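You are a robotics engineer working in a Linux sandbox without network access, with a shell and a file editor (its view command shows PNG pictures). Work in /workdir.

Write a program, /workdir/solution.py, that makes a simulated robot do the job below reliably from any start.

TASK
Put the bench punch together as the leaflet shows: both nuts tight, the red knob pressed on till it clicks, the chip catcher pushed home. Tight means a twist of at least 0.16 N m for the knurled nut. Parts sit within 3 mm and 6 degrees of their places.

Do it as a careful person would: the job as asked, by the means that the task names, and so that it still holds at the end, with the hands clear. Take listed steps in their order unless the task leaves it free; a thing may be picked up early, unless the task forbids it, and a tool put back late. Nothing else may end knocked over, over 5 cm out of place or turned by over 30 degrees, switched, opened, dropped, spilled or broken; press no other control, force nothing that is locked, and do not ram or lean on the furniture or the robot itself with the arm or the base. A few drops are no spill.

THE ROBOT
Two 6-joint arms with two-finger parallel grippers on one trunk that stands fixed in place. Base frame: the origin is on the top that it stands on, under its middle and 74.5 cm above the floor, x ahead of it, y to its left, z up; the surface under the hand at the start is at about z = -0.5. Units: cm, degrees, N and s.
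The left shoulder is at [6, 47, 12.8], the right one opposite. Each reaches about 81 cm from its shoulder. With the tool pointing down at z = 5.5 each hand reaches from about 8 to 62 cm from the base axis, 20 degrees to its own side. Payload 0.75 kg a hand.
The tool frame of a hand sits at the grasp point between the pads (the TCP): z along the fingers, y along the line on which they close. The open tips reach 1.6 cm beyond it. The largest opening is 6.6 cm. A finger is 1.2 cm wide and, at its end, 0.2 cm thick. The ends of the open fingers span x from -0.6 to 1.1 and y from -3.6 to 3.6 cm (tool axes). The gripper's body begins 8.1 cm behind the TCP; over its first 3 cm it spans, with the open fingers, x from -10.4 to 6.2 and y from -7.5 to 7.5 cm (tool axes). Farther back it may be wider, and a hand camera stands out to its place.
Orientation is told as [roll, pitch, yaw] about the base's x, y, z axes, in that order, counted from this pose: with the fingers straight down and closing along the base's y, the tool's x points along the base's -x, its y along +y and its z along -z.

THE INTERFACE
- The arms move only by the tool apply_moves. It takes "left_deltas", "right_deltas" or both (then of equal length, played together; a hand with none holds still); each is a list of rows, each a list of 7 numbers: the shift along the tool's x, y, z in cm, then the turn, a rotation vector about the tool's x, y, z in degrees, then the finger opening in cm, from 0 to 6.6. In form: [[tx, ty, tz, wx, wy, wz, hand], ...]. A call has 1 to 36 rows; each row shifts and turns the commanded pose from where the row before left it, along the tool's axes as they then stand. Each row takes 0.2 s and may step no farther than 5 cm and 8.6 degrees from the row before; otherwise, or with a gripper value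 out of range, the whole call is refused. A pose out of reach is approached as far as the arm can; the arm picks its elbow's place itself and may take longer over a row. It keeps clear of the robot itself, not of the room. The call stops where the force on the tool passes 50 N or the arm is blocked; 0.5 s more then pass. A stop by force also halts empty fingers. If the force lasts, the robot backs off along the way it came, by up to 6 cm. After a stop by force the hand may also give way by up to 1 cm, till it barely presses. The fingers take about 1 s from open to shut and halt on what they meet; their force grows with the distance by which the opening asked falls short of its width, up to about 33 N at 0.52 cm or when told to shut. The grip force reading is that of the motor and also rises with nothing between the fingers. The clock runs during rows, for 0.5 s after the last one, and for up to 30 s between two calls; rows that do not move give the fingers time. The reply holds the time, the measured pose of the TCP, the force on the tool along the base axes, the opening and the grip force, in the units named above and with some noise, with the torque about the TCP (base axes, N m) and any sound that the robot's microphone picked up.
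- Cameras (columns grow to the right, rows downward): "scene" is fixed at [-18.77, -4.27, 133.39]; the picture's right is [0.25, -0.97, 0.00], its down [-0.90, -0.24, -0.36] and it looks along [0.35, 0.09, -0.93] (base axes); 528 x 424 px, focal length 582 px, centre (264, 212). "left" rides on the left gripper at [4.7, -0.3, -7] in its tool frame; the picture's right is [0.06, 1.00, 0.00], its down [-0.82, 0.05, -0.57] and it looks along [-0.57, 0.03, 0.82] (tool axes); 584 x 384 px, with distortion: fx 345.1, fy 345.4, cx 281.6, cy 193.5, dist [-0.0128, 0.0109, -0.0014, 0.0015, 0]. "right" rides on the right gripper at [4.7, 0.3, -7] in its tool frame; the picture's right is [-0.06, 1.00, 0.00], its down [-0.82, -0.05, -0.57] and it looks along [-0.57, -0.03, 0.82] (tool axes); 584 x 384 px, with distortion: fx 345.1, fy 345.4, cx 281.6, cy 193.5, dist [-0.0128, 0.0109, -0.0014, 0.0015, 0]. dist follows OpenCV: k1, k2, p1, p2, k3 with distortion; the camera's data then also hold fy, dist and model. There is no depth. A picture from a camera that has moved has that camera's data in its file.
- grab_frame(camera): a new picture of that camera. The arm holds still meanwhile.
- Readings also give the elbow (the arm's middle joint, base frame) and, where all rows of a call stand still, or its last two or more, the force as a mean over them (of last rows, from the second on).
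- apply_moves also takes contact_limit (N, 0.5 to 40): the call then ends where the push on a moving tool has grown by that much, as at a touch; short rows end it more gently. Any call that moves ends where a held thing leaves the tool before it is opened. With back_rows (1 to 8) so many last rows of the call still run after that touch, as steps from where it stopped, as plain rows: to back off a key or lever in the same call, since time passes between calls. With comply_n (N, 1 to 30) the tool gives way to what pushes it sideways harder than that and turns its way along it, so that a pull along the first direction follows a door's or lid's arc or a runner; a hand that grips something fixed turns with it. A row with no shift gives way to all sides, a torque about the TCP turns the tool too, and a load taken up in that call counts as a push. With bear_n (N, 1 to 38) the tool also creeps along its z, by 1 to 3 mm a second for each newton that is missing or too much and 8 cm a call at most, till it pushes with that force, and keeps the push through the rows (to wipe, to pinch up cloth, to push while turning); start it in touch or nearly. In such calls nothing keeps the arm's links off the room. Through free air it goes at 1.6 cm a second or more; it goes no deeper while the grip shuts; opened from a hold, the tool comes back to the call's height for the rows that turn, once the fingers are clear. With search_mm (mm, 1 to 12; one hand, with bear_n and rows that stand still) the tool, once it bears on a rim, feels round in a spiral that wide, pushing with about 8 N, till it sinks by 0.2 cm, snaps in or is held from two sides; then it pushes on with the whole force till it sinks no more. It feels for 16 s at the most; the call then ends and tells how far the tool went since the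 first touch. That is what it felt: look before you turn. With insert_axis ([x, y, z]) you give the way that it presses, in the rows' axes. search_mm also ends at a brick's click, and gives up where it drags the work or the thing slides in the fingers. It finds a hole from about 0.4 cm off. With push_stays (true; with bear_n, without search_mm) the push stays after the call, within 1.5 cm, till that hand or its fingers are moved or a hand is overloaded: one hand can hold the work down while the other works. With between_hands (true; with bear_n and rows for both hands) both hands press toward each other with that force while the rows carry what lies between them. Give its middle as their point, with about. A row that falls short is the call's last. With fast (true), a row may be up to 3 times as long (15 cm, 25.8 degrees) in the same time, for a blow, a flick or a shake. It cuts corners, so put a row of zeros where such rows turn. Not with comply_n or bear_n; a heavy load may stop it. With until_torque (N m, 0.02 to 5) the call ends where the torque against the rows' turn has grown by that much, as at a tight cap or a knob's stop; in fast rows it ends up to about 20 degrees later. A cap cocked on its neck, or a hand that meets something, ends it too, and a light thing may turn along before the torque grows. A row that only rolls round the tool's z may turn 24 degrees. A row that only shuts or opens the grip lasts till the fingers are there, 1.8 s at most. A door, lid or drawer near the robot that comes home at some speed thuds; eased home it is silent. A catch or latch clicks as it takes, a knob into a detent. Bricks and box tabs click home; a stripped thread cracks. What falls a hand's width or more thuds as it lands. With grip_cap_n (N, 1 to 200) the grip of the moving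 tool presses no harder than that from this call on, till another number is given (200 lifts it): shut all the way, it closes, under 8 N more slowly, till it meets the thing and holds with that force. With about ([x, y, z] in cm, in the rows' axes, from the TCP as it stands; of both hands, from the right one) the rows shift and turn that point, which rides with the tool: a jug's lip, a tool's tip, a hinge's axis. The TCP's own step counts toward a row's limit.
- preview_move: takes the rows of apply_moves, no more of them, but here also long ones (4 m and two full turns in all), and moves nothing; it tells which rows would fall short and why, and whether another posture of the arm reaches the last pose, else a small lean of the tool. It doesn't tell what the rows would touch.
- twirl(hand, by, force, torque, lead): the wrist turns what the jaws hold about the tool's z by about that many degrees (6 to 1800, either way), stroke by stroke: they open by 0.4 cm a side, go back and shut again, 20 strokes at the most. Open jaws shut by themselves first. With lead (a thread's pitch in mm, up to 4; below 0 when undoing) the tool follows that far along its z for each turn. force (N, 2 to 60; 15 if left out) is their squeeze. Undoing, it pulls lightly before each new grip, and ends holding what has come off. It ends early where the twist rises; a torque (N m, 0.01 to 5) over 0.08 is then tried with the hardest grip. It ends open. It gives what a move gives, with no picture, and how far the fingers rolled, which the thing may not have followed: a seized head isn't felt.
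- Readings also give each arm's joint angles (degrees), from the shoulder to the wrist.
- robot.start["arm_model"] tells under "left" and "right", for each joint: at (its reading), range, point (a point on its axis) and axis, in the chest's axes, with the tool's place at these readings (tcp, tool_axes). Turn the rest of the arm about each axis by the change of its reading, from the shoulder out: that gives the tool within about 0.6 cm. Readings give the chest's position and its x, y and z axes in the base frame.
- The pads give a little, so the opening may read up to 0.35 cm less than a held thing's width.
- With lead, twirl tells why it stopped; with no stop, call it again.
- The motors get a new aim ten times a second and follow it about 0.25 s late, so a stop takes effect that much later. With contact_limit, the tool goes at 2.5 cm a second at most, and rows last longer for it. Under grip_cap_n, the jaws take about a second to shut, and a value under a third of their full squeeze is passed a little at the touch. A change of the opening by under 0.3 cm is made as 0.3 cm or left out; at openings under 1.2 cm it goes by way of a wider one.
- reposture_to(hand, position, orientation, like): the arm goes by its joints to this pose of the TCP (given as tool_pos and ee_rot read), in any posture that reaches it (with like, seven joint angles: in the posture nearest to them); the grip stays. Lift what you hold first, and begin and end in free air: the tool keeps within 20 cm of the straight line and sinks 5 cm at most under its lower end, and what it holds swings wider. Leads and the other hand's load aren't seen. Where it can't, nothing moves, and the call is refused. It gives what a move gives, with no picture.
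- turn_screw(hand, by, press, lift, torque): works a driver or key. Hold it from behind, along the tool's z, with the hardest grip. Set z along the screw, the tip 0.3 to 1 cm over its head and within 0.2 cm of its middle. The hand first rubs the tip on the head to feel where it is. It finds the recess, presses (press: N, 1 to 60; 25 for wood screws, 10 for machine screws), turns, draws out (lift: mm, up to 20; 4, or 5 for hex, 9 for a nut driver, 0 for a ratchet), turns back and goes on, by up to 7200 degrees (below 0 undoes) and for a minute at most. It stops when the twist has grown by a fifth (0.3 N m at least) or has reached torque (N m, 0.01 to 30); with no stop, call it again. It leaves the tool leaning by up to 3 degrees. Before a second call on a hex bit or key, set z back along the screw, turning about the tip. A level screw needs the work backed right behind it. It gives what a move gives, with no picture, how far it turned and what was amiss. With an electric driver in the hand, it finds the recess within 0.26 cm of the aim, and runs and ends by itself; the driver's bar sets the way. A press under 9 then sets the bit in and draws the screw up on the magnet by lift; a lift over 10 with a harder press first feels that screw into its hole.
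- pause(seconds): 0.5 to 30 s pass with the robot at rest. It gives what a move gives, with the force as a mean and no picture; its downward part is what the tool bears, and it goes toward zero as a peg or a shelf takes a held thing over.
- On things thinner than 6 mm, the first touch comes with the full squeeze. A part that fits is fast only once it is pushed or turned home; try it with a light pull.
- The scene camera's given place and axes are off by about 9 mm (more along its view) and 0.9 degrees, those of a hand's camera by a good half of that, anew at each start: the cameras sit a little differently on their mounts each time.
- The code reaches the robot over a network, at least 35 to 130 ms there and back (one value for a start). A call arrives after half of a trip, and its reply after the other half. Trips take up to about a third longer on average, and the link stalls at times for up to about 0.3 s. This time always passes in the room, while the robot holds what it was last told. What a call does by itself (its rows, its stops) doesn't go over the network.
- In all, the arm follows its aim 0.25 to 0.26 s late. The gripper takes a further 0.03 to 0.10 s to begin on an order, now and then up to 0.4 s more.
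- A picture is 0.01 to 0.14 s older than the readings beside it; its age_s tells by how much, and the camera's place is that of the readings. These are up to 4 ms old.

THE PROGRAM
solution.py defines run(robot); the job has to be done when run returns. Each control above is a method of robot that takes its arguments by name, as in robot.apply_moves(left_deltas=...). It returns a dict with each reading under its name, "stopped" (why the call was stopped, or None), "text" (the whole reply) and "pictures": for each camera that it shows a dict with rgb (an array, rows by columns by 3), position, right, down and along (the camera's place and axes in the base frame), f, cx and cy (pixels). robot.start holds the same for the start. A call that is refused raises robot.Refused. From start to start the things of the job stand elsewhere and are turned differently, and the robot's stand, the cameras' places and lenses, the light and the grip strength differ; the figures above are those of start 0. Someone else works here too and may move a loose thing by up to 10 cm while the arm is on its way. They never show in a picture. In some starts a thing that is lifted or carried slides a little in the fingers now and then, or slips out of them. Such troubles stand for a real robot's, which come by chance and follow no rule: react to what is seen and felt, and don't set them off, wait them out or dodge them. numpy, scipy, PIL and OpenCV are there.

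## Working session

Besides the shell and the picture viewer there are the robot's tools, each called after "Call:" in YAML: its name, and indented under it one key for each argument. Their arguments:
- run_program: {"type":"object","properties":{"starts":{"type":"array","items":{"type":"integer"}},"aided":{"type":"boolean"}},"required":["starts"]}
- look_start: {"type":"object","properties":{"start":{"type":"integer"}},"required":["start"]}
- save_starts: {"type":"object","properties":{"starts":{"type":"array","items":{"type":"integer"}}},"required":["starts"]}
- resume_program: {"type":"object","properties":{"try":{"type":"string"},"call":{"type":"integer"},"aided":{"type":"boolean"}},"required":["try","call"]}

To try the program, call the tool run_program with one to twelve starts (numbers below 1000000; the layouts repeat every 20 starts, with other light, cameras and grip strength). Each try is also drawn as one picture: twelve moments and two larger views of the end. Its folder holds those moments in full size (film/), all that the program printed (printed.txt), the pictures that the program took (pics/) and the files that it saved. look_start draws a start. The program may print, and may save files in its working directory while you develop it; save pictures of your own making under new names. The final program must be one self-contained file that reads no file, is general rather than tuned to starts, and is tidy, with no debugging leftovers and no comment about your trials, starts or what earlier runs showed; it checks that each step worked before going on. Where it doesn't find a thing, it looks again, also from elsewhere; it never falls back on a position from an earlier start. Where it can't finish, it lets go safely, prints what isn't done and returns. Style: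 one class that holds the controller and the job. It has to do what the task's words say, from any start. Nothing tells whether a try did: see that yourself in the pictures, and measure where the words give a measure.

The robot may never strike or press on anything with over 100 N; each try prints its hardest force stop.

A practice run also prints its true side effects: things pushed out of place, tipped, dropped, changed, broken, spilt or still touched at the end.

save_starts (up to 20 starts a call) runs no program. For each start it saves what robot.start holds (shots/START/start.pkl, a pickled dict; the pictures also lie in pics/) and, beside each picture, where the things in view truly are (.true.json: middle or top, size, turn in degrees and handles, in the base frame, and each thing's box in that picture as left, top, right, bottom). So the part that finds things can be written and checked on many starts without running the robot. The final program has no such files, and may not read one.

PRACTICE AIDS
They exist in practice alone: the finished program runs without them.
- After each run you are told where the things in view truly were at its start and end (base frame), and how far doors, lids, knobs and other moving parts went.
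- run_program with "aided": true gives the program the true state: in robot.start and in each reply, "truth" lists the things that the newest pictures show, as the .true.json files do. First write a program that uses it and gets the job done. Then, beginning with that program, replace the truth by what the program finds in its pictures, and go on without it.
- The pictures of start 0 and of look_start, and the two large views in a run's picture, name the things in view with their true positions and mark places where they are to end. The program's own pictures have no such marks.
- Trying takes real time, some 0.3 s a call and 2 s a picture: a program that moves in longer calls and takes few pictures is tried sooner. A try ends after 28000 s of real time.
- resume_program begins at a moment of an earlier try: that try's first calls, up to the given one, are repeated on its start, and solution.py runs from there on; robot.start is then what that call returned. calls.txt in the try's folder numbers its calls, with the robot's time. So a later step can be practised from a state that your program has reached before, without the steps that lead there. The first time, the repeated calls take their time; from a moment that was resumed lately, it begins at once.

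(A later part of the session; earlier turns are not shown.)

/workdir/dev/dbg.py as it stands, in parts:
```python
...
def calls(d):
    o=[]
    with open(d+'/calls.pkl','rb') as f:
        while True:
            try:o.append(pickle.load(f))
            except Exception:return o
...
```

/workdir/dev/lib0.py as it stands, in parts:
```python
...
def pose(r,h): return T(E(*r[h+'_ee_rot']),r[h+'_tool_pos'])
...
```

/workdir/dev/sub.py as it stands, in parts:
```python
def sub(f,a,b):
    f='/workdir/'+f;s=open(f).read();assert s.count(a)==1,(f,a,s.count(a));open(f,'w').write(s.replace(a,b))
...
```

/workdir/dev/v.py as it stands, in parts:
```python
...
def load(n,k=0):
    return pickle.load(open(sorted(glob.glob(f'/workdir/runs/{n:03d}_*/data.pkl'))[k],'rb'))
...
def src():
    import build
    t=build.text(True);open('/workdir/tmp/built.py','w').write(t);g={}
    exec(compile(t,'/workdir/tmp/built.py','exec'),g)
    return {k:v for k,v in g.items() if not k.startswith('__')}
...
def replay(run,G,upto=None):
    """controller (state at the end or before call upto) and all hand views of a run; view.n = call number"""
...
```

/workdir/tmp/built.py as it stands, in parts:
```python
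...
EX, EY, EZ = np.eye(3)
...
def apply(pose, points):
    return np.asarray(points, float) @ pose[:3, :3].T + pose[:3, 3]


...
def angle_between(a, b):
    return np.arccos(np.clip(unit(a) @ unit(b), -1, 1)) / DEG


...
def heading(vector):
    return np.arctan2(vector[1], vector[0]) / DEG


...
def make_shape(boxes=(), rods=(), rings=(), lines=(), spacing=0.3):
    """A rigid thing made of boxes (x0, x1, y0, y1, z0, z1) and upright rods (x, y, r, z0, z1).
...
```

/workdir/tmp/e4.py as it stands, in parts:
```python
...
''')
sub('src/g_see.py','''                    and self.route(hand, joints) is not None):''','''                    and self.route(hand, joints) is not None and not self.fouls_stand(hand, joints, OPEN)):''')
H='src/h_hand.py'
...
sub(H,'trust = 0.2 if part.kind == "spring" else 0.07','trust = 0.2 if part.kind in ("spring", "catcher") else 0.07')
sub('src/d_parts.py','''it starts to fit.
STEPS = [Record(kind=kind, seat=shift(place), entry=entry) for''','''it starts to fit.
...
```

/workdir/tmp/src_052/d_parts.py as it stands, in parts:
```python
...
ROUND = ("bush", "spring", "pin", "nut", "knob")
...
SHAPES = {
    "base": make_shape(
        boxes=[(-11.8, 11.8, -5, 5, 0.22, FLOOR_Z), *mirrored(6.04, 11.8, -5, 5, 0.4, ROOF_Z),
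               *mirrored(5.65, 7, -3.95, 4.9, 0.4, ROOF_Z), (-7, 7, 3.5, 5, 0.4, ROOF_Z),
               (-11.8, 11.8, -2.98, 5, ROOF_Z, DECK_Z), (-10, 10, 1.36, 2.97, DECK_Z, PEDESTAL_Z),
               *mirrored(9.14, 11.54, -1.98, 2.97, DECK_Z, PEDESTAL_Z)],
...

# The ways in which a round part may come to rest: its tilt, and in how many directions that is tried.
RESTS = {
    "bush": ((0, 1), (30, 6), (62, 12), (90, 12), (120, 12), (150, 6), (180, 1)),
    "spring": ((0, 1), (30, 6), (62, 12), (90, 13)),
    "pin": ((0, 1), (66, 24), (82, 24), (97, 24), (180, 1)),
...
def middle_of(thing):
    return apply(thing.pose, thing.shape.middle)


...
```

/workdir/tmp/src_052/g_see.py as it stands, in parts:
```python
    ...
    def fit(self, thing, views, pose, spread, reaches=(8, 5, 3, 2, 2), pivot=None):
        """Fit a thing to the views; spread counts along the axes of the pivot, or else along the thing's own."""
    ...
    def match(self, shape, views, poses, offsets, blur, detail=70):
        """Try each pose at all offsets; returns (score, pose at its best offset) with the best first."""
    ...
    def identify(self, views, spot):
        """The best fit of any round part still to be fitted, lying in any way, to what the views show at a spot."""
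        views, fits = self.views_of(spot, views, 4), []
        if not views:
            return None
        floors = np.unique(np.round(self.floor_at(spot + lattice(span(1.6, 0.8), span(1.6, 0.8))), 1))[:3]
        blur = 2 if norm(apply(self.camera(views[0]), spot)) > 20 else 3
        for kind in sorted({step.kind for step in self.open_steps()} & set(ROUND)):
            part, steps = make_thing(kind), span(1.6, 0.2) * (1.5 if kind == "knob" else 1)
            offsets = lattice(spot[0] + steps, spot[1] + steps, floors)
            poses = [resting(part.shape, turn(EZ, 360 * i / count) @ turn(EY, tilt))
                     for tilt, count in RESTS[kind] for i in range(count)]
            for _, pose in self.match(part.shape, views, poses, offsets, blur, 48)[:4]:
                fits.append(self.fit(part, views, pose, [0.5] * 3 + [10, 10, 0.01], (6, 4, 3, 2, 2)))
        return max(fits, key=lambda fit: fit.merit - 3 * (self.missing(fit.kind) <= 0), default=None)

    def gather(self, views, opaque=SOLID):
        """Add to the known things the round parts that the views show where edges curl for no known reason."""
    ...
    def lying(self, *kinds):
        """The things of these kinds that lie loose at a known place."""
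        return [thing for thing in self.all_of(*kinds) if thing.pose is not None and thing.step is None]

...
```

```bash
cd /workdir && cat dev/v.py; for f in dev/t_grain*.py dev/t_insp.py dev/mk_insp.py; do echo "## $f"; cat $f; done; cat src/b_edges.py
```

```text
import sys,pickle,glob; sys.path.insert(0,'/workdir'); sys.path.insert(0,'/workdir/dev')
import numpy as np, cv2
from mont import mont
from lib0 import *
np.set_printoptions(precision=3,suppress=True,linewidth=170)
def load(n,k=0):
    return pickle.load(open(sorted(glob.glob(f'/workdir/runs/{n:03d}_*/data.pkl'))[k],'rb'))
def show(ims,cols=3,scale=1.0,rot=True,out='/workdir/tmp/a.png',gamma=0.7,labels=None):
    o=[]
    for k,i in enumerate(ims):
        i=(255*(np.asarray(i)/255.)**gamma).astype(np.uint8)
        if rot: i=np.ascontiguousarray(i[::-1,::-1])
        if labels is not None: cv2.putText(i,str(labels[k]),(2,14),0,0.5,(255,255,0),1)
        o.append(i)
    mont(o,out,cols,scale)
def src():
    import build
    t=build.text(True);open('/workdir/tmp/built.py','w').write(t);g={}
    exec(compile(t,'/workdir/tmp/built.py','exec'),g)
    return {k:v for k,v in g.items() if not k.startswith('__')}
def draw(view,pix,box=None,zoom=2,colors=((255,0,0),(0,255,0),(0,255,255),(255,0,255),(255,255,0))):
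    im=np.clip(view.rgb,0,255).astype(np.uint8)
    if box is not None:
        x0,y0,w,h=[int(b) for b in box]
        im=cv2.copyMakeBorder(im,1000,1000,1000,1000,cv2.BORDER_CONSTANT)[y0+1000:y0+1000+h,x0+1000:x0+1000+w]
    else: x0=y0=0
    im=cv2.resize(im,None,fx=zoom,fy=zoom,interpolation=cv2.INTER_CUBIC)
    for k,P in enumerate(pix):
        for u,v in P:
            u=int(round((u-x0+.5)*zoom-.5));v=int(round((v-y0+.5)*zoom-.5))
            if 0<=u<im.shape[1] and 0<=v<im.shape[0]: im[v:v+1+(zoom>=2),u:u+1+(zoom>=2)]=colors[k%len(colors)]
    return im
class Still:
    Refused=ValueError
    def __init__(s,start): s.start=start
def at(run,n,G):
    """controller as it stood before call n"""
    import dbg
    C=dbg.calls('/workdir/runs/'+run);first=C[0].get('first') or C[0]['reply']
    A=G['PunchAssembler'](Still(first));c=[c for c in C if c['n']==n][0];dbg.restore(A,pickle.loads(c['state']));dbg._S['echo']=True
    return A,c,C
def replay(run,G,upto=None):
    """controller (state at the end or before call upto) and all hand views of a run; view.n = call number"""
    import dbg,os
    C=dbg.calls('/workdir/runs/'+run);first=C[0].get('first') or C[0]['reply']
    A=G['PunchAssembler'](Still(first));dbg._S['echo']=True
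    c=[c for c in C if c.get('state') and (upto is None or c['n']<=upto)][-1];dbg.restore(A,pickle.loads(c['state']))
    files=[f for f in sorted(glob.glob(f'/workdir/runs/{run}/pics/*.png'),key=lambda f:int(os.path.basename(f).split('_')[0])) if not os.path.basename(f).startswith('000_')]
    grabs=[c for c in C if c['name']=='grab_frame'];files=files[len(files)-len(grabs):] if C[0].get('first') else files
    class V(dict):
        def __missing__(s,n):
            c,f=s.idx[n];cam=c['kw']['camera'];p=dict(c['reply']['pictures'][cam]);p['rgb']=cv2.imread(f)[:,:,::-1]
            v=G['make_view'](p);v.n=n;v.file=f;v.picture=p;v.hand=None;v.load=None;v.fixed=np.linalg.inv(G['camera_pose'](p))
            if cam!='scene':
                S=pickle.loads(c['state']);st=S['hands'][cam=='right'];h=A.hands[cam=='right']
                v.hand,v.read,v.width=h,G['inverse'](h.chain,G['camera_pose'](p)@h.told_mount),st['width']
                v.load=None if st['held'] is None else (G['make_thing'](S['things'][st['held']]['kind']),st['grip'])
                G['mask_fingers'](v,h.finger_mount,st['width'])
            s[n]=v;return v
    views=V();views.idx={c['n']:(c,f) for c,f in zip(grabs,files)}
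    return A,views,C
def closeups(run):
    """[(kind, seed point, [call numbers of views])] and the survey's call numbers"""
    import dbg
    C=dbg.calls('/workdir/runs/'+run);g=[c['n'] for c in C if c['name']=='grab_frame' and c['kw']['camera']!='scene']
    sc=[c['n'] for c in C if c['name']=='grab_frame' and c['kw']['camera']=='scene'][-1];out=[]
    for l in open(f'/workdir/runs/{run}/log.txt'):
        w=l.replace('[','').replace(']','').split()
        if len(w)>6 and w[3]=='VIEW' and int(w[5]): out.append((w[4],np.array(w[6:9],float),[n for n in g if n<=int(w[0])][-int(w[5]):]))
    return out,[n for n in g if n<sc],sc
def crop(A,G,v,p,pix=(),size=5.5,out=200):
    q=G['apply'](A.camera(v),p);c=G['project'](v,q);w=int(size*345/q[2]);return cv2.resize(draw(v,pix,(c[0]-w/2,c[1]-w/2,w,w),out/w),(out,out),interpolation=cv2.INTER_NEAREST)
## dev/t_grain.py
from v import *
import dbg,time
G=src();globals().update(G)
D=pickle.load(open('/workdir/tmp/insp.pkl','rb'));f=lambda t:min(t,180-t)
coil=make_shape(rods=[(0,0,0.82,0.08,2.32)],rings=[(0,0,0.82,z) for z in np.arange(0.5,2.0,0.1)],spacing=0.25)
sel=[d for d in D if d['run']=='052_start131'][1:8]+[d for d in D if f(d['truth']['tilt'])>20][:6]+D[-3:]
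for d in sel:
    A,V,C=replay(d['run'],G,d['n']);views=[V[n] for n in sorted(V.idx) if n<=d['n'] and n>=sorted(k for k in V.idx if k<=d['n'])[-d['count']]]
    part=min(A.lying(*ROUND),key=lambda p:norm(middle_of(p)-d['truth']['centre']));spot=middle_of(part);part.pose=None
    floors=np.unique(np.round(A.floor_at(spot+lattice(span(1.6,0.8),span(1.6,0.8))),1))[:3]
    p,steps=make_thing('spring'),span(1.6,0.2);offsets=lattice(spot[0]+steps,spot[1]+steps,floors)
    poses=[resting(p.shape,turn(EZ,360*i/count)@turn(EY,tilt)) for tilt,count in RESTS['spring'] for i in range(count)]
    print(d['run'],d['n'],d['truth']['tilt'])
    for shape,det in ((p.shape,48),(coil,96)):
        o=[]
        for s,pose in A.match(shape,views,poses,offsets,3,det)[:5]:
            r=A.fit(p,views,pose,[0.5]*3+[10,10,0.01],(6,4,3,2,2));g=A.match(coil,views,[r.pose],np.zeros((1,3)),3,200)[0][0]
            o.append('%.2f t%.0f m%.0f g%.2f'%(s,f(angle_between(r.pose[:3,2],EZ)),r.merit,g))
        print('   ',' | '.join(o))
## dev/t_grain2.py
from v import *
import dbg,time
G=src();globals().update(G)
coil=make_shape(rods=[(0,0,0.82,0.08,2.32)],rings=[(0,0,0.82,z) for z in np.arange(0.5,2.0,0.1)],spacing=0.25)
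for d in sorted(glob.glob('/workdir/runs/052_*')+glob.glob('/workdir/runs/045_*')):
    run=d.split('/')[-1];n=int([l for l in open(d+'/log.txt') if ' bench ' in l][0].split()[0])
    A,V,C=replay(run,G,n+1);g=[k for k in sorted(V.idx) if k<=n];views=[V[k] for k in g[-9:]];o=[]
    for p in A.lying(*ROUND):
        vs=A.views_of(middle_of(p),views,4)
        if p.kind=='spring' and vs:
            o.append('t%.0f m%.0f g%.2f/%.2f'%(angle_between(p.pose[:3,2],EZ),p.merit,*[A.match(coil,vs,[p.pose],np.zeros((1,3)),b,200)[0][0] for b in (2,3)]))
    print(run,o)
## dev/t_grain3.py
from v import *
import dbg,time,re
G=src();globals().update(G)
num=lambda s:np.array(re.findall(r'-?\d+\.?\d*',s),float)
coil=make_shape(rods=[(0,0,0.82,0.08,2.32)],rings=[(0,0,0.82,z) for z in np.arange(0.5,2.0,0.1)],spacing=0.25)
R={};S={}
def score(A,p,vs): return A.match(coil if p.kind=='spring' else p.shape,vs,[p.pose],np.zeros((1,3)),2,200)[0][0]
for d in sorted(glob.glob('/workdir/runs/052_*')+glob.glob('/workdir/runs/045_*')):
    run=d.split('/')[-1];A,V,C=replay(run,G);byn={c['n']:c for c in C};ks=sorted(V.idx)
    for l in open(d+'/log.txt'):
        w=l[16:].split();
        if w and w[0]=='bench':
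            n=int(l.split()[0]);dbg.restore(A,pickle.loads(byn[n+1]['state']));g=[k for k in ks if k<=n];views=[V[k] for k in g[6:15]+g[21:]]
            T=[t for c in C if c['n']<=n for t in c['reply'].get('truth') or []]
            for p in A.lying(*ROUND):
                real=any(dbg.KIND[t['name']]==p.kind and norm(t['centre']-middle_of(p))<1.6 for t in T)
                S.setdefault((p.kind,real),[]).append(score(A,p,A.views_of(middle_of(p),views,4)))
        if w and w[0]=='inspect' and len(w)>7 and w[3] in ROUND and float(w[5])>=5 and int(l.split()[0])<1000:
            n=int(l.split()[0]);dbg.restore(A,pickle.loads(byn[n+1]['state']));pos=num(l[l.index('['):])[:3]
            p=min(A.lying(*ROUND),key=lambda p:norm(p.pose[:3,3]-pos))
            if norm(p.pose[:3,3]-pos)>0.1: continue
            T=[t for c in C if n-8<c['n']<=n for t in c['reply'].get('truth') or []]
            real=any(dbg.KIND[t['name']]==p.kind and norm(t['centre']-middle_of(p))<1.6 for t in T)
            R.setdefault((p.kind,real),[]).append(score(A,p,[V[k] for k in [k for k in ks if k<=n][-int(w[2]):]]))
        V.clear()
for name,X in (('close',R),('survey',S)):
    for k in sorted(X): x=np.sort(X[k]);print(name,k,len(x),np.round(x[:7] if k[1] else x[::-1][:9],2),round(float(np.median(x)),2))
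## dev/t_insp.py
"""t_insp.py kind runs... : redo every inspect of a flat kind, compare with truth"""
from v import *
import dbg,os
G=src();globals().update(G);kind=sys.argv[1];E=[]
for run in [os.path.basename(r) for g in sys.argv[2:] for r in sorted(glob.glob('/workdir/runs/'+g))]:
    L=[l.split() for l in open(f'/workdir/runs/{run}/log.txt') if ' inspect '+kind in l]
    if not L: continue
    A,V,C=replay(run,G);S={c['n']:c for c in C};G['PunchAssembler'].__init__.__globals__['log']=lambda *a:0
    for w in L:
        n,k=int(w[0]),int(w[5]);ns=[m for m in V.idx if m<=n][-k:]
        dbg.restore(A,pickle.loads(S[ns[-1]]['state']));p=A.all_of(kind)[0]
        t=[t for t in S[ns[-1]]['reply'].get('truth',[]) if dbg.KIND[t['name']]==kind]
        if not t or p.pose is None: continue
        it=iter([[V[m]] for m in ns]+[[]]*4);A.close_view=lambda *a:next(it)
        if not A.inspect(p): print(run,n,'lost');continue
        t=t[0];yaw=(heading(p.pose[:3,0])-t['yaw']+180)%360-180
        if kind!='catcher': yaw=(yaw+90)%180-90
        e=np.r_[middle_of(p)-t['centre'],yaw,angle_between(p.pose[:3,2],EZ)-t['tilt'],(p.merit-SURE)/2];E.append(e)
        if abs(e[2])>.3 or abs(yaw)>3 or abs(e[4])>2.5: print(run,n,dbg.fmt(e))
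E=np.array(E);print(len(E),'mean',E.mean(0),'sd',E.std(0))
## dev/mk_insp.py
"""dataset of round inspections in aided runs: (run, n, count, kind, truth)"""
import glob,re,pickle,numpy as np,dbg
num=lambda s:np.array(re.findall(r'-?\d+\.?\d*',s),float);D=[]
for f in sorted(glob.glob('/workdir/runs/0[345][0-9]_*/log.txt')):
    run=f.split('/')[3]
    if int(run[:3])<37: continue
    C=None
    for l in open(f):
        w=l[16:].split()
        if w and w[0]=='inspect' and w[1] in('spring',) and len(w)>7:
            C=C or dbg.calls('/workdir/runs/'+run)
            if C[0].get('first'): continue
            n=int(l.split()[0]);p=num(l[l.index('['):])[:3];T=[c['reply'].get('truth') for c in C if c['n']<=n and c['reply'].get('truth')]
            if not T: continue
            t=min([t for L in T[-4:] for t in L],key=lambda t:np.linalg.norm(t['centre']-p))
            if np.linalg.norm(t['centre']-p)<3 and t['name']=='punch spring': D.append(dict(run=run,n=n,count=int(w[2]),kind=w[3],tilt=float(w[7]),truth=t))
pickle.dump(D,open('/workdir/tmp/insp.pkl','wb'));print(len(D),D[-1])
f=lambda t:min(t,180-t)
print('lying',sum(f(d['truth']['tilt'])>20 for d in D))
for d in D:
    if d['kind']!='spring' or abs(f(d['tilt'])-f(d['truth']['tilt']))>8: print(d['run'],d['n'],d['kind'],d['tilt'],d['truth']['tilt'])


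# ---------------------------------------------------------------------------- shapes and their edges

def make_shape(boxes=(), rods=(), rings=(), lines=(), spacing=0.3):
    """A rigid thing made of boxes (x0, x1, y0, y1, z0, z1) and upright rods (x, y, r, z0, z1).

    rings (x, y, r, z) and lines (from, to) are further edges, such as the mouths of holes.
    """
    boxes, rods = np.reshape(boxes, (-1, 3, 2)).astype(float), np.reshape(rods, (-1, 5)).astype(float)
    shape = Record(boxes=boxes, rods=rods, spacing=spacing)
    points, tangents = [], []

    def along(a, b):
        count = max(2, int(norm(b - a) / spacing))
        return a + np.outer((np.arange(count) + 0.5) / count, b - a)

    for box, axis, i, j in itertools.product(boxes, range(3), (0, 1), (0, 1)):
        u, v = (axis + 1) % 3, (axis + 2) % 3
        ends = np.zeros((2, 3))
        ends[:, axis], ends[:, u], ends[:, v] = box[axis], box[u, i], box[v, j]
        edge = along(*ends)
        filled = sum(distance_to(shape, edge + a * np.eye(3)[u] + b * np.eye(3)[v]) < 0
                     for a in (-0.02, 0.02) for b in (-0.02, 0.02))
        points.append(edge[filled % 2 == 1])
        tangents.append(np.tile(np.eye(3)[axis], (len(points[-1]), 1)))
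    for a, b in np.reshape(lines, (-1, 2, 3)).astype(float):
        points.append(along(a, b))
        tangents.append(np.tile(unit(b - a), (len(points[-1]), 1)))
    for x, y, radius, z in [*rings, *((*rod[:3], z) for rod in rods for z in rod[3:])]:
        angles = np.linspace(0, 2 * np.pi, max(20, int(2 * np.pi * radius / spacing)), endpoint=False)
        outward = np.c_[np.cos(angles), np.sin(angles), 0 * angles]
        points.append([x, y, z] + radius * outward)
        tangents.append(np.cross(EZ, outward))
    shape.points, shape.tangents = np.vstack(points), np.vstack(tangents)
    shape.low, shape.high = shape.points.min(0), shape.points.max(0)
    shape.middle = (shape.low + shape.high) / 2
    return shape


def distance_to(shape, points):
    """Signed distance from points in the shape's own frame to its surface."""
    nearest = np.full(len(points), np.inf)
    excesses = [np.maximum(box[:, 0] - points, points - box[:, 1]) for box in shape.boxes]
    excesses += [np.c_[np.hypot(points[:, 0] - x, points[:, 1] - y) - radius,
                       np.maximum(z0 - points[:, 2], points[:, 2] - z1)] for x, y, radius, z0, z1 in shape.rods]
    for excess in excesses:
        nearest = np.minimum(nearest, norm(np.maximum(excess, 0), axis=1) + np.minimum(excess.max(1), 0))
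    return nearest


def hidden_by(shape, points, eye, margin):
    """Which of the points the shape, grown by margin, hides from the eye (all in the shape's frame)."""
    rays = eye - points
    rays[np.abs(rays) < 1e-9] = 1e-9
    hidden = np.zeros(len(points), bool)
    for box in shape.boxes:
        a, b = (box[:, 0] - margin - points) / rays, (box[:, 1] + margin - points) / rays
        hidden |= np.maximum(np.minimum(a, b).max(1), 0) < np.minimum(np.maximum(a, b).min(1), 1)
    for x, y, radius, z0, z1 in shape.rods:
        offset, square = points[:, :2] - [x, y], (rays[:, :2] ** 2).sum(1)
        middle = -(offset * rays[:, :2]).sum(1) / square
        half = np.sqrt(np.maximum(middle ** 2 - ((offset ** 2).sum(1) - (radius + margin) ** 2) / square, 0))
        a, b = (z0 - margin - points[:, 2]) / rays[:, 2], (z1 + margin - points[:, 2]) / rays[:, 2]
        hidden |= (np.maximum(np.maximum(np.minimum(a, b), middle - half), 0)
                   < np.minimum(np.minimum(np.maximum(a, b), middle + half), 1))
    return hidden


def outline(shape, eye):
    """Points and tangents of the edges that a shape shows to an eye given in its own frame."""
    points, tangents = [shape.points], [shape.tangents]
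    for x, y, radius, z0, z1 in shape.rods:
        offset = eye[:2] - [x, y]
        if norm(offset) > 1.5 * radius:
            count = max(2, int((z1 - z0) / shape.spacing))
            heights = z0 + (np.arange(count) + 0.5) / count * (z1 - z0)
            for side in (-1, 1):
                angle = np.arctan2(offset[1], offset[0]) + side * np.arccos(radius / norm(offset))
                points.append([x + radius * np.cos(angle), y + radius * np.sin(angle), 0] + np.outer(heights, EZ))
                tangents.append(np.tile(EZ, (count, 1)))
    points, tangents = np.vstack(points), np.vstack(tangents)
    seen = ~hidden_by(shape, points, eye, -0.015)
    return points[seen], tangents[seen]


# ---------------------------------------------------------------------------- fitting shapes to pictures

def make_view(picture):
    """An undistorted picture, with its tones in linear light: brightness and two colour differences."""
    lens = np.array([[picture["f"], 0, picture["cx"] - 0.5],
                     [0, picture.get("fy", picture["f"]), picture["cy"] - 0.5], [0, 0, 1]])
    rgb = np.asarray(picture["rgb"], np.float32)
    if "dist" in picture:
        maps = cv2.initUndistortRectifyMap(lens, np.asarray(picture["dist"], float), None, lens,
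                                           rgb.shape[1::-1], cv2.CV_32FC1)
        rgb = np.clip(cv2.remap(rgb, *maps, cv2.INTER_CUBIC, borderMode=cv2.BORDER_REPLICATE), 0, 255)
    red, green, blue = cv2.split(cv2.GaussianBlur(rgb ** 2, (0, 0), 0.7))
    tones = cv2.merge([(red + 2 * green + blue) / 4, 1.2 * (red - blue), 1.2 * (green - (red + blue) / 2)])
    return Record(rgb=np.uint8(rgb), tones=tones, lens=lens, free=np.ones(rgb.shape[:2], np.uint8),
                  blockers=[], fields={})


def as_contrast(change, brightness):
    """A change of tone scaled so that edges in the shade count as much as those in the light."""
    level = np.sqrt(brightness + 25)
    return change / (2 * level * (level + 60))


def camera_pose(picture):
    axes = np.c_[picture["right"], picture["down"], picture["along"]]
    return frame(Rotation.from_matrix(axes).as_matrix(), picture["position"])


def project(view, points):
    return points[..., :2] / np.maximum(points[..., 2:], 0.1) * view.lens.diagonal()[:2] + view.lens[:2, 2]


def sample(image, pixels, border=cv2.BORDER_REPLICATE):
    pixels = np.asarray(pixels, np.float32)
    values = cv2.remap(image, pixels.reshape(len(pixels), -1, 2), None, cv2.INTER_LINEAR, borderMode=border)
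    return values.reshape(pixels.shape[:-1] + image.shape[2:])


def in_sight(view, points, own=None):
    """Which points (camera frame) lie in the picture, hidden neither by the fingers nor by a known thing."""
    seen = points[:, 2] > 2
    if seen.any():
        seen &= sample(view.free, project(view, points), cv2.BORDER_CONSTANT) > 0
    for thing, thing_from_camera in view.blockers:
        if thing is not own and seen.any():
            seen[seen] = ~hidden_by(thing.shape, apply(thing_from_camera, points[seen]), thing_from_camera[:3, 3], 0.03)
    return seen


def visible_edges(view, thing, camera_from_thing):
    """Edge points of a thing that a view should show: (own frame, pixels, normals in the picture)."""
    points, tangents = outline(thing.shape, inv(camera_from_thing)[:3, 3])
    local = apply(camera_from_thing, points)
    seen = in_sight(view, local, thing)
    points, local = points[seen], local[seen]
    pixels = project(view, local)
    run = unit(project(view, local + 0.01 * tangents[seen] @ camera_from_thing[:3, :3].T) - pixels)
    return points, pixels, run[:, ::-1] * [-1, 1]


def edge_strength(view, pixels, normals, reach):
    """Change of tone and brightness at each edge point, every half pixel from -reach to reach along its normal."""
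    offsets = np.arange(-reach - 0.5, reach + 0.75, 0.5)
    spots = pixels[:, None] + offsets[:, None] * normals[:, None]
    run = (normals[:, ::-1] * [1, -1])[:, None]
    profile = sum(sample(view.tones, spots + side * run) for side in (-1.2, 0, 1.2)) / 3
    return offsets[1:-1], norm(profile[:, 2:] - profile[:, :-2], axis=2), profile[:, 2:-2, 0]


def nearest_edges(view, pixels, normals, reach):
    """For each edge point, how far along its normal the likeliest real edge lies, and a weight for it."""
    offsets, strength, brightness = edge_strength(view, pixels, normals, reach)
    left, middle, right = strength[:, :-2], strength[:, 1:-1], strength[:, 2:]
    contrast = np.minimum(as_contrast(middle, brightness), 0.15)
    merit = np.where((middle >= left) & (middle > right) & (contrast > 0.012), np.sqrt(contrast), 0)
    best = np.arange(len(pixels)), np.argmax(merit * np.exp(-(offsets[1:-1] / reach) ** 2), axis=1)
    bend = np.minimum(left[best] - 2 * middle[best] + right[best], -1e-6)
    found = offsets[1:-1][best[1]] + np.clip(0.25 * (left[best] - right[best]) / bend, -0.25, 0.25)
    return found, np.minimum(merit[best] ** 2 / 0.05, 1)


def fit_pose(pose, sightings, spread, reaches=(8, 5, 3, 2, 2), prior=None):
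    """Adjust a pose until model edges lie on the edges in the pictures.

    A sighting (view, thing, before, after) has the thing at before @ pose @ after in the view's camera frame.
    spread is how far (cm, degrees, along the pose's own axes) the result may plausibly lie from prior.
    Returns the pose, the share of edge points that met an edge, their number, and the covariance.
    """
    prior = pose if prior is None else prior
    stiffness = np.diag(1 / np.asarray(spread, float) ** 2)
    result = Record(pose=pose, share=0.0, count=0, covariance=inv(stiffness))
    for reach in reaches:
        slopes, gaps, weights = [], [], []
        for view, thing, before, after in sightings:
            mount = before @ pose
            points, pixels, normals = visible_edges(view, thing, mount @ after)
            if len(points):
                points = apply(after, points)
                local = apply(mount, points)
                pull = normals * view.lens.diagonal()[:2] / local[:, 2:]
                pull = np.c_[pull, -(pull * local[:, :2]).sum(1) / local[:, 2]] @ mount[:3, :3]
                gap, weight = nearest_edges(view, pixels, normals, reach)
                slopes.append(np.c_[pull, np.cross(points, pull) * DEG])
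                gaps.append(gap)
                weights.append(weight)
        if not gaps:
            break
        slopes, gaps, weights = np.vstack(slopes), np.hstack(gaps), np.hstack(weights)
        strayed, step, noise = to_twist(inv(prior) @ pose), np.zeros(6), max(1.0, reach / 3)
        for scale in np.maximum(np.array([1, 0.5, 0.3, 0.2, 0.2]) * reach, 0.5):
            trust = weights / (1 + ((gaps - slopes @ step) / scale) ** 2) ** 2 / noise ** 2
            normal = slopes.T @ (slopes * trust[:, None]) + stiffness
            step = np.linalg.solve(normal, slopes.T @ (trust * gaps) - stiffness @ strayed)
        pose = pose @ from_twist(step)
        met = np.sqrt(weights) * (np.abs(gaps - slopes @ step) < 1.0)
        result = Record(pose=pose, share=met.mean(), count=met.sum(), covariance=inv(normal))
    return result


def edge_field(view, blur):
    """Thin edges as vectors at twice their angle, smeared out by blur pixels, for coarse matching."""
    if not view.fields:
        gx, gy = (cv2.Scharr(view.tones, -1, i, 1 - i, scale=1 / 32) for i in (1, 0))
        doubled = np.dstack([(gx * gx - gy * gy).sum(2), 2 * (gx * gy).sum(2)])
        strength = as_contrast(np.sqrt(norm(doubled, axis=2)), view.tones[..., 0])
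        angle = np.arctan2(doubled[..., 1], doubled[..., 0]) / 2
        grid, across = np.dstack(np.indices(angle.shape)[::-1]), np.dstack([np.cos(angle), np.sin(angle)])
        near = np.maximum(*(sample(strength, grid + side * across) for side in (-1, 1)))
        far = np.minimum(*(sample(strength, grid + side * across) for side in (-3, 3)))
        crest = (strength >= near) * np.sqrt(np.clip((strength - far - 0.008) / 0.04, 0, 1))
        view.fields[0] = np.int8(100 * unit(doubled) * (crest * view.free)[..., None])
    if blur not in view.fields:
        smeared = cv2.GaussianBlur(np.float32(view.fields[0]), (0, 0), blur) * blur * 2.5
        view.fields[blur] = np.int16(np.dstack([smeared * view.free[..., None], view.free]))
    return view.fields[blur]


def match_shifts(view, points, tangents, offsets, blur):
    """How well edge points (camera frame) meet the picture's edges at each offset: (sum of fits, points in sight)."""
    field, sums, counts = edge_field(view, blur), [], []
    (fx, _, cx), (_, fy, cy), _ = view.lens.tolist()
    points, (tx, ty, tz) = np.float32(points), np.float32(tangents).T
    for batch in np.array_split(np.float32(offsets), 1 + len(offsets) // 500):
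        x, y, z = (batch[:, i, None] + points[:, i] for i in range(3))
        x, y = x / np.maximum(z, 0.01), y / np.maximum(z, 0.01)
        columns, rows, du, dv = x * fx + cx, y * fy + cy, tx - tz * x, ty - tz * y
        found = cv2.remap(field, columns, rows, cv2.INTER_NEAREST)
        fits = (found[..., 0] * (dv * dv - du * du) - found[..., 1] * 2 * du * dv) / (du * du + dv * dv + 1e-9)
        sums.append(np.minimum(fits / 100, 1).sum(1))
        counts.append(found[..., 2].sum(1))
    return np.hstack(sums), np.hstack(counts)


def lattice(xs, ys, zs=(0,)):
    return np.stack(np.meshgrid(xs, ys, zs, indexing="ij"), -1).reshape(-1, 3).astype(float)


def span(limit, step):
    return np.arange(-round(limit / step), round(limit / step) + 1) * step
```

```bash
cd /workdir/dev && time python3 t_grain.py 2>&1 | tail -50
```

```text
052_start131 206 90
    0.46 t63 m11 g0.40 | 0.42 t86 m20 g0.44 | 0.40 t57 m8 g-0.13 | 0.39 t80 m11 g0.46 | 0.34 t30 m10 g0.25
    0.46 t86 m20 g0.44 | 0.44 t89 m13 g0.46 | 0.43 t64 m10 g0.43 | 0.40 t63 m12 g0.39 | 0.37 t83 m14 g0.43
052_start131 293 90
    0.48 t58 m16 g-0.20 | 0.38 t60 m11 g0.24 | 0.38 t89 m14 g0.34 | 0.36 t28 m14 g0.24 | 0.35 t29 m4 g-0.02
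    0.46 t58 m4 g0.44 | 0.43 t32 m8 g0.38 | 0.38 t60 m4 g0.35 | 0.37 t86 m4 g0.27 | 0.36 t59 m9 g0.39
052_start131 483 90
    0.27 t29 m5 g0.45 | 0.26 t66 m-2 g0.14 | 0.25 t62 m12 g0.15 | 0.24 t87 m7 g0.31 | 0.23 t64 m1 g0.00
    0.42 t29 m5 g0.45 | 0.39 t61 m1 g0.36 | 0.35 t59 m4 g0.36 | 0.32 t89 m-5 g0.31 | 0.31 t87 m7 g0.31
052_start131 623 90
    0.33 t56 m13 g-0.28 | 0.32 t90 m4 g0.36 | 0.32 t63 m5 g0.20 | 0.29 t87 m9 g0.36 | 0.29 t29 m6 g0.33
    0.41 t59 m5 g0.41 | 0.38 t87 m9 g0.36 | 0.37 t86 m5 g0.37 | 0.36 t29 m6 g0.35 | 0.36 t62 m7 g0.32
052_start131 744 90
    0.40 t57 m17 g-0.30 | 0.29 t62 m4 g0.23 | 0.27 t64 m6 g0.30 | 0.27 t67 m4 g-0.11 | 0.27 t87 m10 g0.34
    0.37 t86 m7 g0.35 | 0.35 t33 m7 g0.38 | 0.33 t90 m7 g0.35 | 0.31 t57 m6 g0.31 | 0.31 t31 m2 g0.32
052_start131 779 90
    0.34 t56 m15 g-0.27 | 0.34 t30 m8 g0.44 | 0.30 t66 m8 g0.25 | 0.29 t85 m12 g0.35 | 0.27 t87 m12 g0.14
    0.44 t29 m5 g0.45 | 0.36 t89 m8 g0.35 | 0.34 t84 m6 g0.35 | 0.33 t85 m6 g0.34 | 0.32 t64 m0 g0.35
052_start131 814 90
    0.38 t56 m18 g-0.24 | 0.32 t28 m8 g0.40 | 0.30 t68 m9 g0.16 | 0.29 t87 m12 g0.34 | 0.28 t84 m7 g-0.00
    0.42 t33 m7 g0.41 | 0.35 t90 m8 g0.35 | 0.34 t53 m-5 g0.40 | 0.33 t86 m8 g0.33 | 0.33 t55 m3 g0.37
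037_start46 210 90
    0.45 t89 m12 g0.36 | 0.38 t84 m10 g0.37 | 0.36 t62 m-0 g-0.08 | 0.36 t87 m3 g0.09 | 0.35 t63 m5 g0.30
    0.38 t32 m6 g0.36 | 0.37 t88 m4 g0.36 | 0.37 t57 m4 g0.40 | 0.35 t69 m3 g0.37 | 0.34 t83 m13 g0.33
037_start48 247 90
    0.45 t90 m12 g0.45 | 0.42 t89 m8 g0.38 | 0.38 t64 m5 g0.38 | 0.31 t88 m5 g-0.06 | 0.30 t34 m3 g0.23
    0.45 t87 m11 g0.44 | 0.42 t59 m6 g0.42 | 0.40 t89 m10 g0.45 | 0.39 t87 m4 g0.39 | 0.37 t64 m2 g0.32
037_start50 218 90
    0.53 t89 m19 g0.43 | 0.35 t89 m19 g0.43 | 0.30 t28 m7 g0.36 | 0.30 t63 m3 g0.30 | 0.30 t55 m4 g0.27
    0.43 t89 m19 g0.43 | 0.41 t61 m5 g0.41 | 0.40 t60 m0 g0.43 | 0.38 t88 m1 g0.39 | 0.38 t28 m7 g0.36
039_start58 494 90
    0.42 t89 m17 g0.29 | 0.28 t89 m7 g0.24 | 0.26 t79 m-0 g0.09 | 0.24 t62 m5 g0.15 | 0.23 t32 m-7 g0.17
    0.37 t88 m9 g0.37 | 0.33 t84 m-4 g0.36 | 0.29 t85 m-7 g0.35 | 0.26 t66 m2 g0.26 | 0.23 t88 m-2 g0.26
040_start61 251 90
    0.42 t89 m13 g0.47 | 0.40 t88 m7 g0.44 | 0.31 t64 m4 g0.40 | 0.30 t89 m2 g0.34 | 0.28 t27 m-0 g0.13
    0.46 t89 m4 g0.45 | 0.42 t83 m7 g0.46 | 0.37 t88 m4 g0.35 | 0.36 t61 m3 g0.41 | 0.34 t89 m0 g0.33
040_start61 388 90
    0.48 t87 m16 g0.43 | 0.47 t86 m16 g0.42 | 0.38 t56 m8 g0.36 | 0.36 t33 m5 g0.39 | 0.35 t55 m9 g0.46
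    0.42 t55 m9 g0.46 | 0.41 t86 m16 g0.42 | 0.40 t87 m16 g0.43 | 0.39 t33 m5 g0.40 | 0.36 t33 m3 g0.35
052_start131 1028 90
    0.36 t56 m16 g-0.29 | 0.35 t32 m10 g0.42 | 0.31 t86 m5 g0.31 | 0.29 t88 m13 g0.35 | 0.27 t69 m11 g0.22
    0.43 t34 m11 g0.41 | 0.36 t89 m11 g0.34 | 0.35 t50 m-2 g0.39 | 0.34 t84 m9 g0.32 | 0.33 t62 m2 g0.35
052_start138 233 0
    0.65 t1 m15 g0.65 | 0.41 t27 m6 g0.40 | 0.37 t34 m3 g0.37 | 0.36 t29 m4 g0.38 | 0.35 t28 m2 g0.39
    0.63 t1 m15 g0.65 | 0.51 t35 m4 g0.45 | 0.46 t27 m4 g0.47 | 0.44 t30 m5 g0.45 | 0.43 t28 m6 g0.43
052_start138 262 0
    0.67 t1 m17 g0.63 | 0.43 t26 m4 g0.47 | 0.37 t26 m4 g0.38 | 0.37 t26 m7 g0.40 | 0.35 t64 m2 g0.34
    0.62 t1 m17 g0.63 | 0.48 t33 m5 g0.44 | 0.46 t28 m5 g0.47 | 0.45 t33 m2 g0.41 | 0.42 t32 m1 g0.44
real	0m9.588s
user	0m9.558s
sys	0m0.224s
```

```bash
cd /workdir/dev && cat > t_tilts.py <<'E'
import glob,pickle,numpy as np,dbg,collections
R=collections.defaultdict(lambda:collections.defaultdict(set))
for f in sorted(glob.glob('/workdir/runs/0[345][0-9]_*/calls.pkl')):
    run=f.split('/')[3]
    try: C=dbg.calls('/workdir/runs/'+run)
    except Exception as e: continue
    for c in C:
        if c['name']!='grab_frame' or not c.get('state') or not isinstance(c['reply'],dict): continue
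        S=pickle.loads(c['state'])
        if any(h['held'] is not None for h in S['hands']): continue
        for t in c['reply'].get('truth') or []:
            k=dbg.KIND.get(t['name'])
            if k in('spring',): R[k][int(round(min(t['tilt'],180-t['tilt'])/5)*5)].add(run)
for k in R:
    for t in sorted(R[k]): print(k,t,len(R[k][t]),sorted(R[k][t])[:6])
E
time python3 t_tilts.py
```

```text
spring 0 56 ['030_start0', '030_start1', '030_start7', '030_start9', '031_start42', '031_start43']
spring 15 1 ['041_start61']
spring 20 3 ['030_start0', '030_start9', '040_start61']
spring 80 1 ['052_start129']
spring 90 21 ['030_start1', '030_start7', '030_start9', '037_start46', '037_start48', '037_start50']
real	0m5.378s
user	0m4.960s
sys	0m0.180s
```

```bash
cd /workdir/dev && python3 - <<'E'
from sub import sub
sub('src/d_parts.py','''# The ways in which a round part may come to rest''','''# How the edges run on each part: a spring's coils show which way it lies.
GRAINS = {**SHAPES, "spring": make_shape(rods=SHAPES["spring"].rods, spacing=0.25,
                                         rings=[(0, 0, 0.82, z) for z in np.arange(0.5, 2.0, 0.1)])}

# The ways in which a round part may come to rest''')
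sub('src/d_parts.py','"spring": ((0, 1), (30, 6), (62, 12), (90, 13)),','"spring": ((0, 1), (20, 6), (76, 12), (90, 13)),')
sub('src/g_see.py','''                fits.append(self.fit(part, views, pose, [0.5] * 3 + [10, 10, 0.01], (6, 4, 3, 2, 2)))
''','''                fits.append(self.fit(part, views, pose, [0.5] * 3 + [10, 10, 0.01], (6, 4, 3, 2, 2)))
                (likeness, _), = self.match(GRAINS[kind], views, [fits[-1].pose], np.zeros((1, 3)), 2, 200)
                fits[-1].merit *= np.clip((likeness - 0.08) / 0.14, 0, 1)
''')
E
cat > t_reg.py <<'E'
from v import *
import dbg,time
G=src();globals().update(G)
D=pickle.load(open('/workdir/tmp/insp.pkl','rb'));f=lambda t:min(t,180-t);last=None;M=[]
for d in D:
    if f(d['truth']['tilt'])<20 and len(M)%1==0 and len(sys.argv)<2: continue
    A,V,C=replay(d['run'],G,d['n']);views=[V[n] for n in sorted(k for k in V.idx if k<=d['n'])[-d['count']:]]
    part=min(A.lying(*ROUND),key=lambda p:norm(middle_of(p)-d['truth']['centre']));spot=middle_of(part);part.pose=None
    r=A.identify(views,spot);t=d['truth']
    print(d['run'],d['n'],len(views),'true',t['tilt'],t['yaw'],'old',d['kind'],round(d['tilt']),'new',r.kind,round(angle_between(r.pose[:3,2],EZ)),'hd',round(heading(r.pose[:3,2])%180),'m %.0f'%r.merit,apply(r.pose,SHAPES[r.kind].middle)-t['centre'])
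E
time python3 t_reg.py
```

```text
037_start46 210 2 true 90 -115.0 old spring 91 new spring 91 hd 155 m 12 [-0.153 -0.135 -0.155]
037_start48 247 2 true 90 -26.0 old spring 90 new spring 90 hd 64 m 12 [ 0.019  0.15  -0.072]
037_start50 218 2 true 90 -88.0 old spring 91 new spring 91 hd 2 m 19 [ 0.48   0.02  -0.092]
039_start58 494 4 true 90 -24.0 old spring 89 new spring 89 hd 71 m 17 [-0.312 -0.672 -0.124]
040_start61 213 3 true 20 95.0 old spring 23 new spring 20 hd 171 m 25 [-0.358 -0.219 -0.059]
040_start61 251 2 true 90 -95.0 old spring 91 new spring 91 hd 175 m 13 [-0.606 -0.113  0.069]
040_start61 388 2 true 90 180.0 old spring 94 new spring 94 hd 86 m 16 [-0.721 -0.008  0.057]
040_start69 298 3 true 90 -178.0 old spring 91 new spring 91 hd 92 m 18 [-0.319 -0.255 -0.056]
040_start71 214 2 true 90 91.0 old spring 88 new spring 93 hd 180 m 18 [ 0.348 -0.066  0.142]
040_start71 301 2 true 90 91.0 old spring 87 new spring 87 hd 1 m 15 [ 0.42  -0.031  0.213]
040_start71 472 2 true 90 120.0 old spring 87 new spring 87 hd 29 m 12 [ 0.389 -0.038  0.123]
045_start70 279 2 true 90 -88.0 old spring 91 new spring 91 hd 2 m 18 [ 0.532  0.051 -0.04 ]
045_start81 251 2 true 90 -95.0 old spring 90 new spring 90 hd 174 m 16 [-0.582 -0.077  0.076]
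045_start89 205 3 true 90 -180.0 old spring 87 new spring 87 hd 89 m 13 [-0.31  -0.344  0.006]
052_start121 253 2 true 90 -95.0 old spring 91 new spring 91 hd 174 m 17 [-0.6   -0.108  0.045]
052_start129 197 2 true 90 -179.0 old spring 86 new spring 86 hd 90 m 17 [ 0.031 -0.382  0.549]
052_start129 210 2 true 90 -179.0 old spring 89 new spring 89 hd 91 m 11 [-0.369 -0.339 -0.007]
052_start129 300 3 true 90 -179.0 old spring 87 new spring 87 hd 90 m 14 [-0.38  -0.208  0.112]
052_start130 190 3 true 90 -88.0 old spring 91 new spring 91 hd 2 m 16 [ 0.432  0.046 -0.04 ]
052_start131 206 2 true 90 91.0 old spring 94 new spring 94 hd 179 m 20 [ 0.299 -0.127  0.1  ]
052_start131 293 2 true 90 91.0 old spring 58 new spring 91 hd 0 m 14 [ 0.292 -0.16   0.08 ]
052_start131 483 3 true 90 -88.0 old spring 62 new spring 93 hd 14 m 7 [ 1.497  0.111 -0.108]
052_start131 623 2 true 90 -88.0 old spring 56 new spring 87 hd 4 m 9 [ 0.333 -0.12   0.045]
052_start131 744 2 true 90 -93.0 old spring 57 new spring 87 hd 1 m 10 [ 0.353 -0.114  0.092]
052_start131 779 2 true 90 -93.0 old spring 56 new spring 85 hd 179 m 12 [ 0.609 -0.405 -0.306]
052_start131 814 2 true 90 -93.0 old spring 56 new spring 87 hd 2 m 12 [ 0.546 -0.324 -0.157]
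052_start131 958 2 true 90 -93.0 old spring 57 new spring 23 hd 56 m 7 [0.202 0.512 0.439]
052_start131 998 2 true 90 -93.0 old spring 57 new spring 91 hd 178 m 7 [ 0.371 -0.118  0.127]
052_start131 1028 2 true 90 -93.0 old spring 56 new spring 88 hd 2 m 13 [ 0.516 -0.512 -0.326]
real	0m23.642s
user	0m23.625s
sys	0m0.180s
```

```bash
cd /workdir && cat src/c_arm.py | sed -n 1,104p; cd dev; time python3 t_cramp.py
```

```text
# ---------------------------------------------------------------------------- the arms

SIDES = {"left": 1, "right": -1}
FINGERS_DOWN = turn(EY, 180)
JOINT_AXES = (2, 1, 1, 2, 1, 2)
STIFFNESS = np.array([1.25, 4.2, 4.0, 0.9, 1.5, 0.35])        # N m for each degree that a joint lags its aim
FRICTION_LAG = np.array([0.27, 0.75, 0.4, 0.1, 0.1, 0.22])    # degrees of lag that friction alone holds
SAG = np.array([0, -0.45, 0.05, 0, 0, 0])                     # degrees of lag that weight usually adds
RUN_UP = np.array([0.25, 0.4, 0.4, 0.4, 0.4, 0.7])            # degrees that each joint turns to be sure of its lag
WIGGLE_RATES = np.array([0, 0, 0, 1.05, 1.4, 0.75])           # radians of phase for each row
OPEN = 6.6
PADS = np.array([0.33, 0, 1.15])                              # where the fingertips hold a part, in the tool frame
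TIPS = np.array([0.38, 0, 1.55])
LEEWAY = 1.1                                                  # how much wider than a part the fingers open
TRAVEL_GAP, ARM_GAP = 2.6, 1.6
LIFT = 4.0 * EZ                                               # frees any part from its holder
REGRIP = 2.5                                                  # what setting a part down costs in a plan
STAND = make_shape(boxes=[(-14, 17, y - 10.5, y + 10.5, -2, 0) for y in (-47, 47)],
                   rods=[(0, 0, 5.8, -2, 3), (0, 0, 2.5, 0, 90),
                         *((6, y, radius, 0, top) for y in (-47, 47) for radius, top in ((10.3, 0.7), (9, 8), (7.8, 16)))])


def make_chain(start, hand):
    """Link lengths and joint ranges of one arm; the left arm's angles are counted like the right one's."""
    model = start["arm_model"][hand]
    points, used = np.array(model["point"]), [0, 1, 3, 4, 5, 6]
    upper = points[3] - points[1]
    return Record(shoulder=points[1] + start["chest position"], upper=norm(upper), fore=norm(points[5] - points[3]),
                  hand=norm(model["tcp"] - points[5]), crook=angle_between(upper, EZ) * np.sign(
                      upper[:2] @ (points[5] - points[1])[:2]) - model["at"][1],
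                  limits=np.array(model["range"])[used], used=used,
                  signs=np.where(np.array(JOINT_AXES) == 2, -SIDES[hand], 1))


def link_frames(chain, joints):
    """The frames of the six joints and, last, of the tool."""
    links = (chain.shoulder, (0, 0, 0), turn(EY, chain.crook)[:3, 2] * chain.upper, EZ * chain.fore, (0, 0, 0), (0, 0, 0))
    pose, frames = np.eye(4), []
    for link, axis, angle in zip(links, JOINT_AXES, joints):
        pose = pose @ frame(cv2.Rodrigues(np.eye(3)[axis] * angle * DEG)[0], link)
        frames.append(pose)
    return frames + [pose @ shift(0, 0, chain.hand)]


def forward(chain, joints):
    return link_frames(chain, joints)[-1]


def jacobian(chain, joints):
    """Shift (cm) and turn (rad) of the tool along the base axes for one radian of each joint."""
    *frames, tool = link_frames(chain, joints)
    axes = np.array([pose[:3, axis] for pose, axis in zip(frames, JOINT_AXES)])
    return np.c_[np.cross(axes, tool[:3, 3] - np.array(frames)[:, :3, 3]), axes].T


def inverse(chain, pose):
    """Joint angles, elbow up and wrist bent forward, for a pose of the tool; None beyond the arm's length."""
    wrist = pose[:3, 3] - chain.hand * pose[:3, 2] - chain.shoulder
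    length = norm(wrist)
    if not 3 < length < chain.upper + chain.fore - 0.05:
        return None
    raised = np.arccos((chain.upper ** 2 + length ** 2 - chain.fore ** 2) / (2 * chain.upper * length)) / DEG
    lowered = np.arccos((chain.fore ** 2 + length ** 2 - chain.upper ** 2) / (2 * chain.fore * length)) / DEG
    slope, waist = angle_between(wrist, EZ), heading(wrist)
    shoulder = slope - raised - chain.crook
    rest = (turn(EZ, waist) @ turn(EY, slope + lowered))[:3, :3].T @ pose[:3, :3]
    return np.array([waist, shoulder, slope + lowered - shoulder, heading(rest[:, 2]),
                     np.arccos(np.clip(rest[2, 2], -1, 1)) / DEG, heading([-rest[2, 0], rest[2, 1]])])


def finger_edges(width):
    """The edges of both fingers that the hand's own camera sees, in the tool frame."""
    lines = np.array([[(0.87, -0.01, 1.56), (-0.118, -0.01, 1.56)], [(-0.118, -0.015, 1.56), (-1.768, 0.446, -3)],
                      [(0.87, 0.2, 1.56), (1.466, 1.49, -1.4)]]) + EY * width / 2
    return Record(shape=make_shape(lines=np.vstack([lines, lines * [1, -1, 1]]), spacing=0.12))


def mask_fingers(view, camera_from_tool, width):
    blade = [(0.87, 0, 1.54), (-0.11, 0, 1.54), (0.87, 0.19, 1.54), (-2.3, 0.6, -4.5), (1.95, 2.56, -3.85),
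             (1.95, 0.55, -3.85), (-2.3, 3, -4.5)]
    for side in (-1, 1):
        root = list(itertools.product((-2.3, 2.45 - 0.15 * side), (1.5, 6), (-4.4, -4.8)))
        for corners in (blade, root):
            pixels = project(view, apply(camera_from_tool, (corners + EY * width / 2) * [1, side, 1]))
            hull = cv2.convexHull(np.round(pixels).astype(np.int32))
            cv2.fillConvexPoly(view.free, hull, 0)
            cv2.polylines(view.free, [hull], True, 0, 7)


def gripper_spheres(width, lens):
    """Spheres (x, y, z, radius) in the tool frame that cover the gripper; the finger ends come first."""
    spheres = []
    for z in (1.42, 1.05, 0.55, -0.1, -0.95, -2.0, -3.2, -4.6, -6.5):
        rise = 1.54 - max(z, -4.6)
        radius = min(0.1 + 0.17 * rise, 1.1)
        for x in np.linspace(radius - 0.11 - 0.363 * rise, 0.87 + 0.2 * rise + 0.8 * (z < -4) - radius, 3):
            spheres += [(x, side * (width / 2 + 0.1 * rise + radius), z, radius) for side in (-1, 1)]
    spheres += [(x, y, -9.3, 1.35) for x in (-1, 1) for y in np.linspace(-6.4, 6.4, 9)]
    spheres += [(*(lens + [0.5, 0, -0.7]), 1.3), (3.3, 0, -8.7, 1.0), (5.2, 0, -8.0, 1.1)]
    spheres += [(x, y, z, 2.2) for x, z in ((-9.7, -12.6), (-7.3, -13.6)) for y in (-1.5, 1.5)]
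    spheres += [(-0.7, 0, z, 3.6) for z in (-12.5, -16)] + [(0, 0, -20, 4.5)]
    return np.array(spheres)
stuck pin False
pin 81 2 / 30 [[36, -16], [42, -10]]
spring 90 1 / 30 [[41, -31]]
bush 64 4 / 30 [[42, -31], [31, -12], [43, -31], [31, -11]]
bush 90 2 / 30 [[32, -12], [17, -10]]
bush 0 0 / 30 []
nut 0 2 / 30 [[24, -9], [32, -12]]
nut 180 0 / 30 []
nut 90 2 / 30 [[44, -33], [42, -29]]
spring 0 0 / 30 []
knob 0 0 / 30 []
real	0m38.461s
user	0m38.492s
sys	0m0.112s
```

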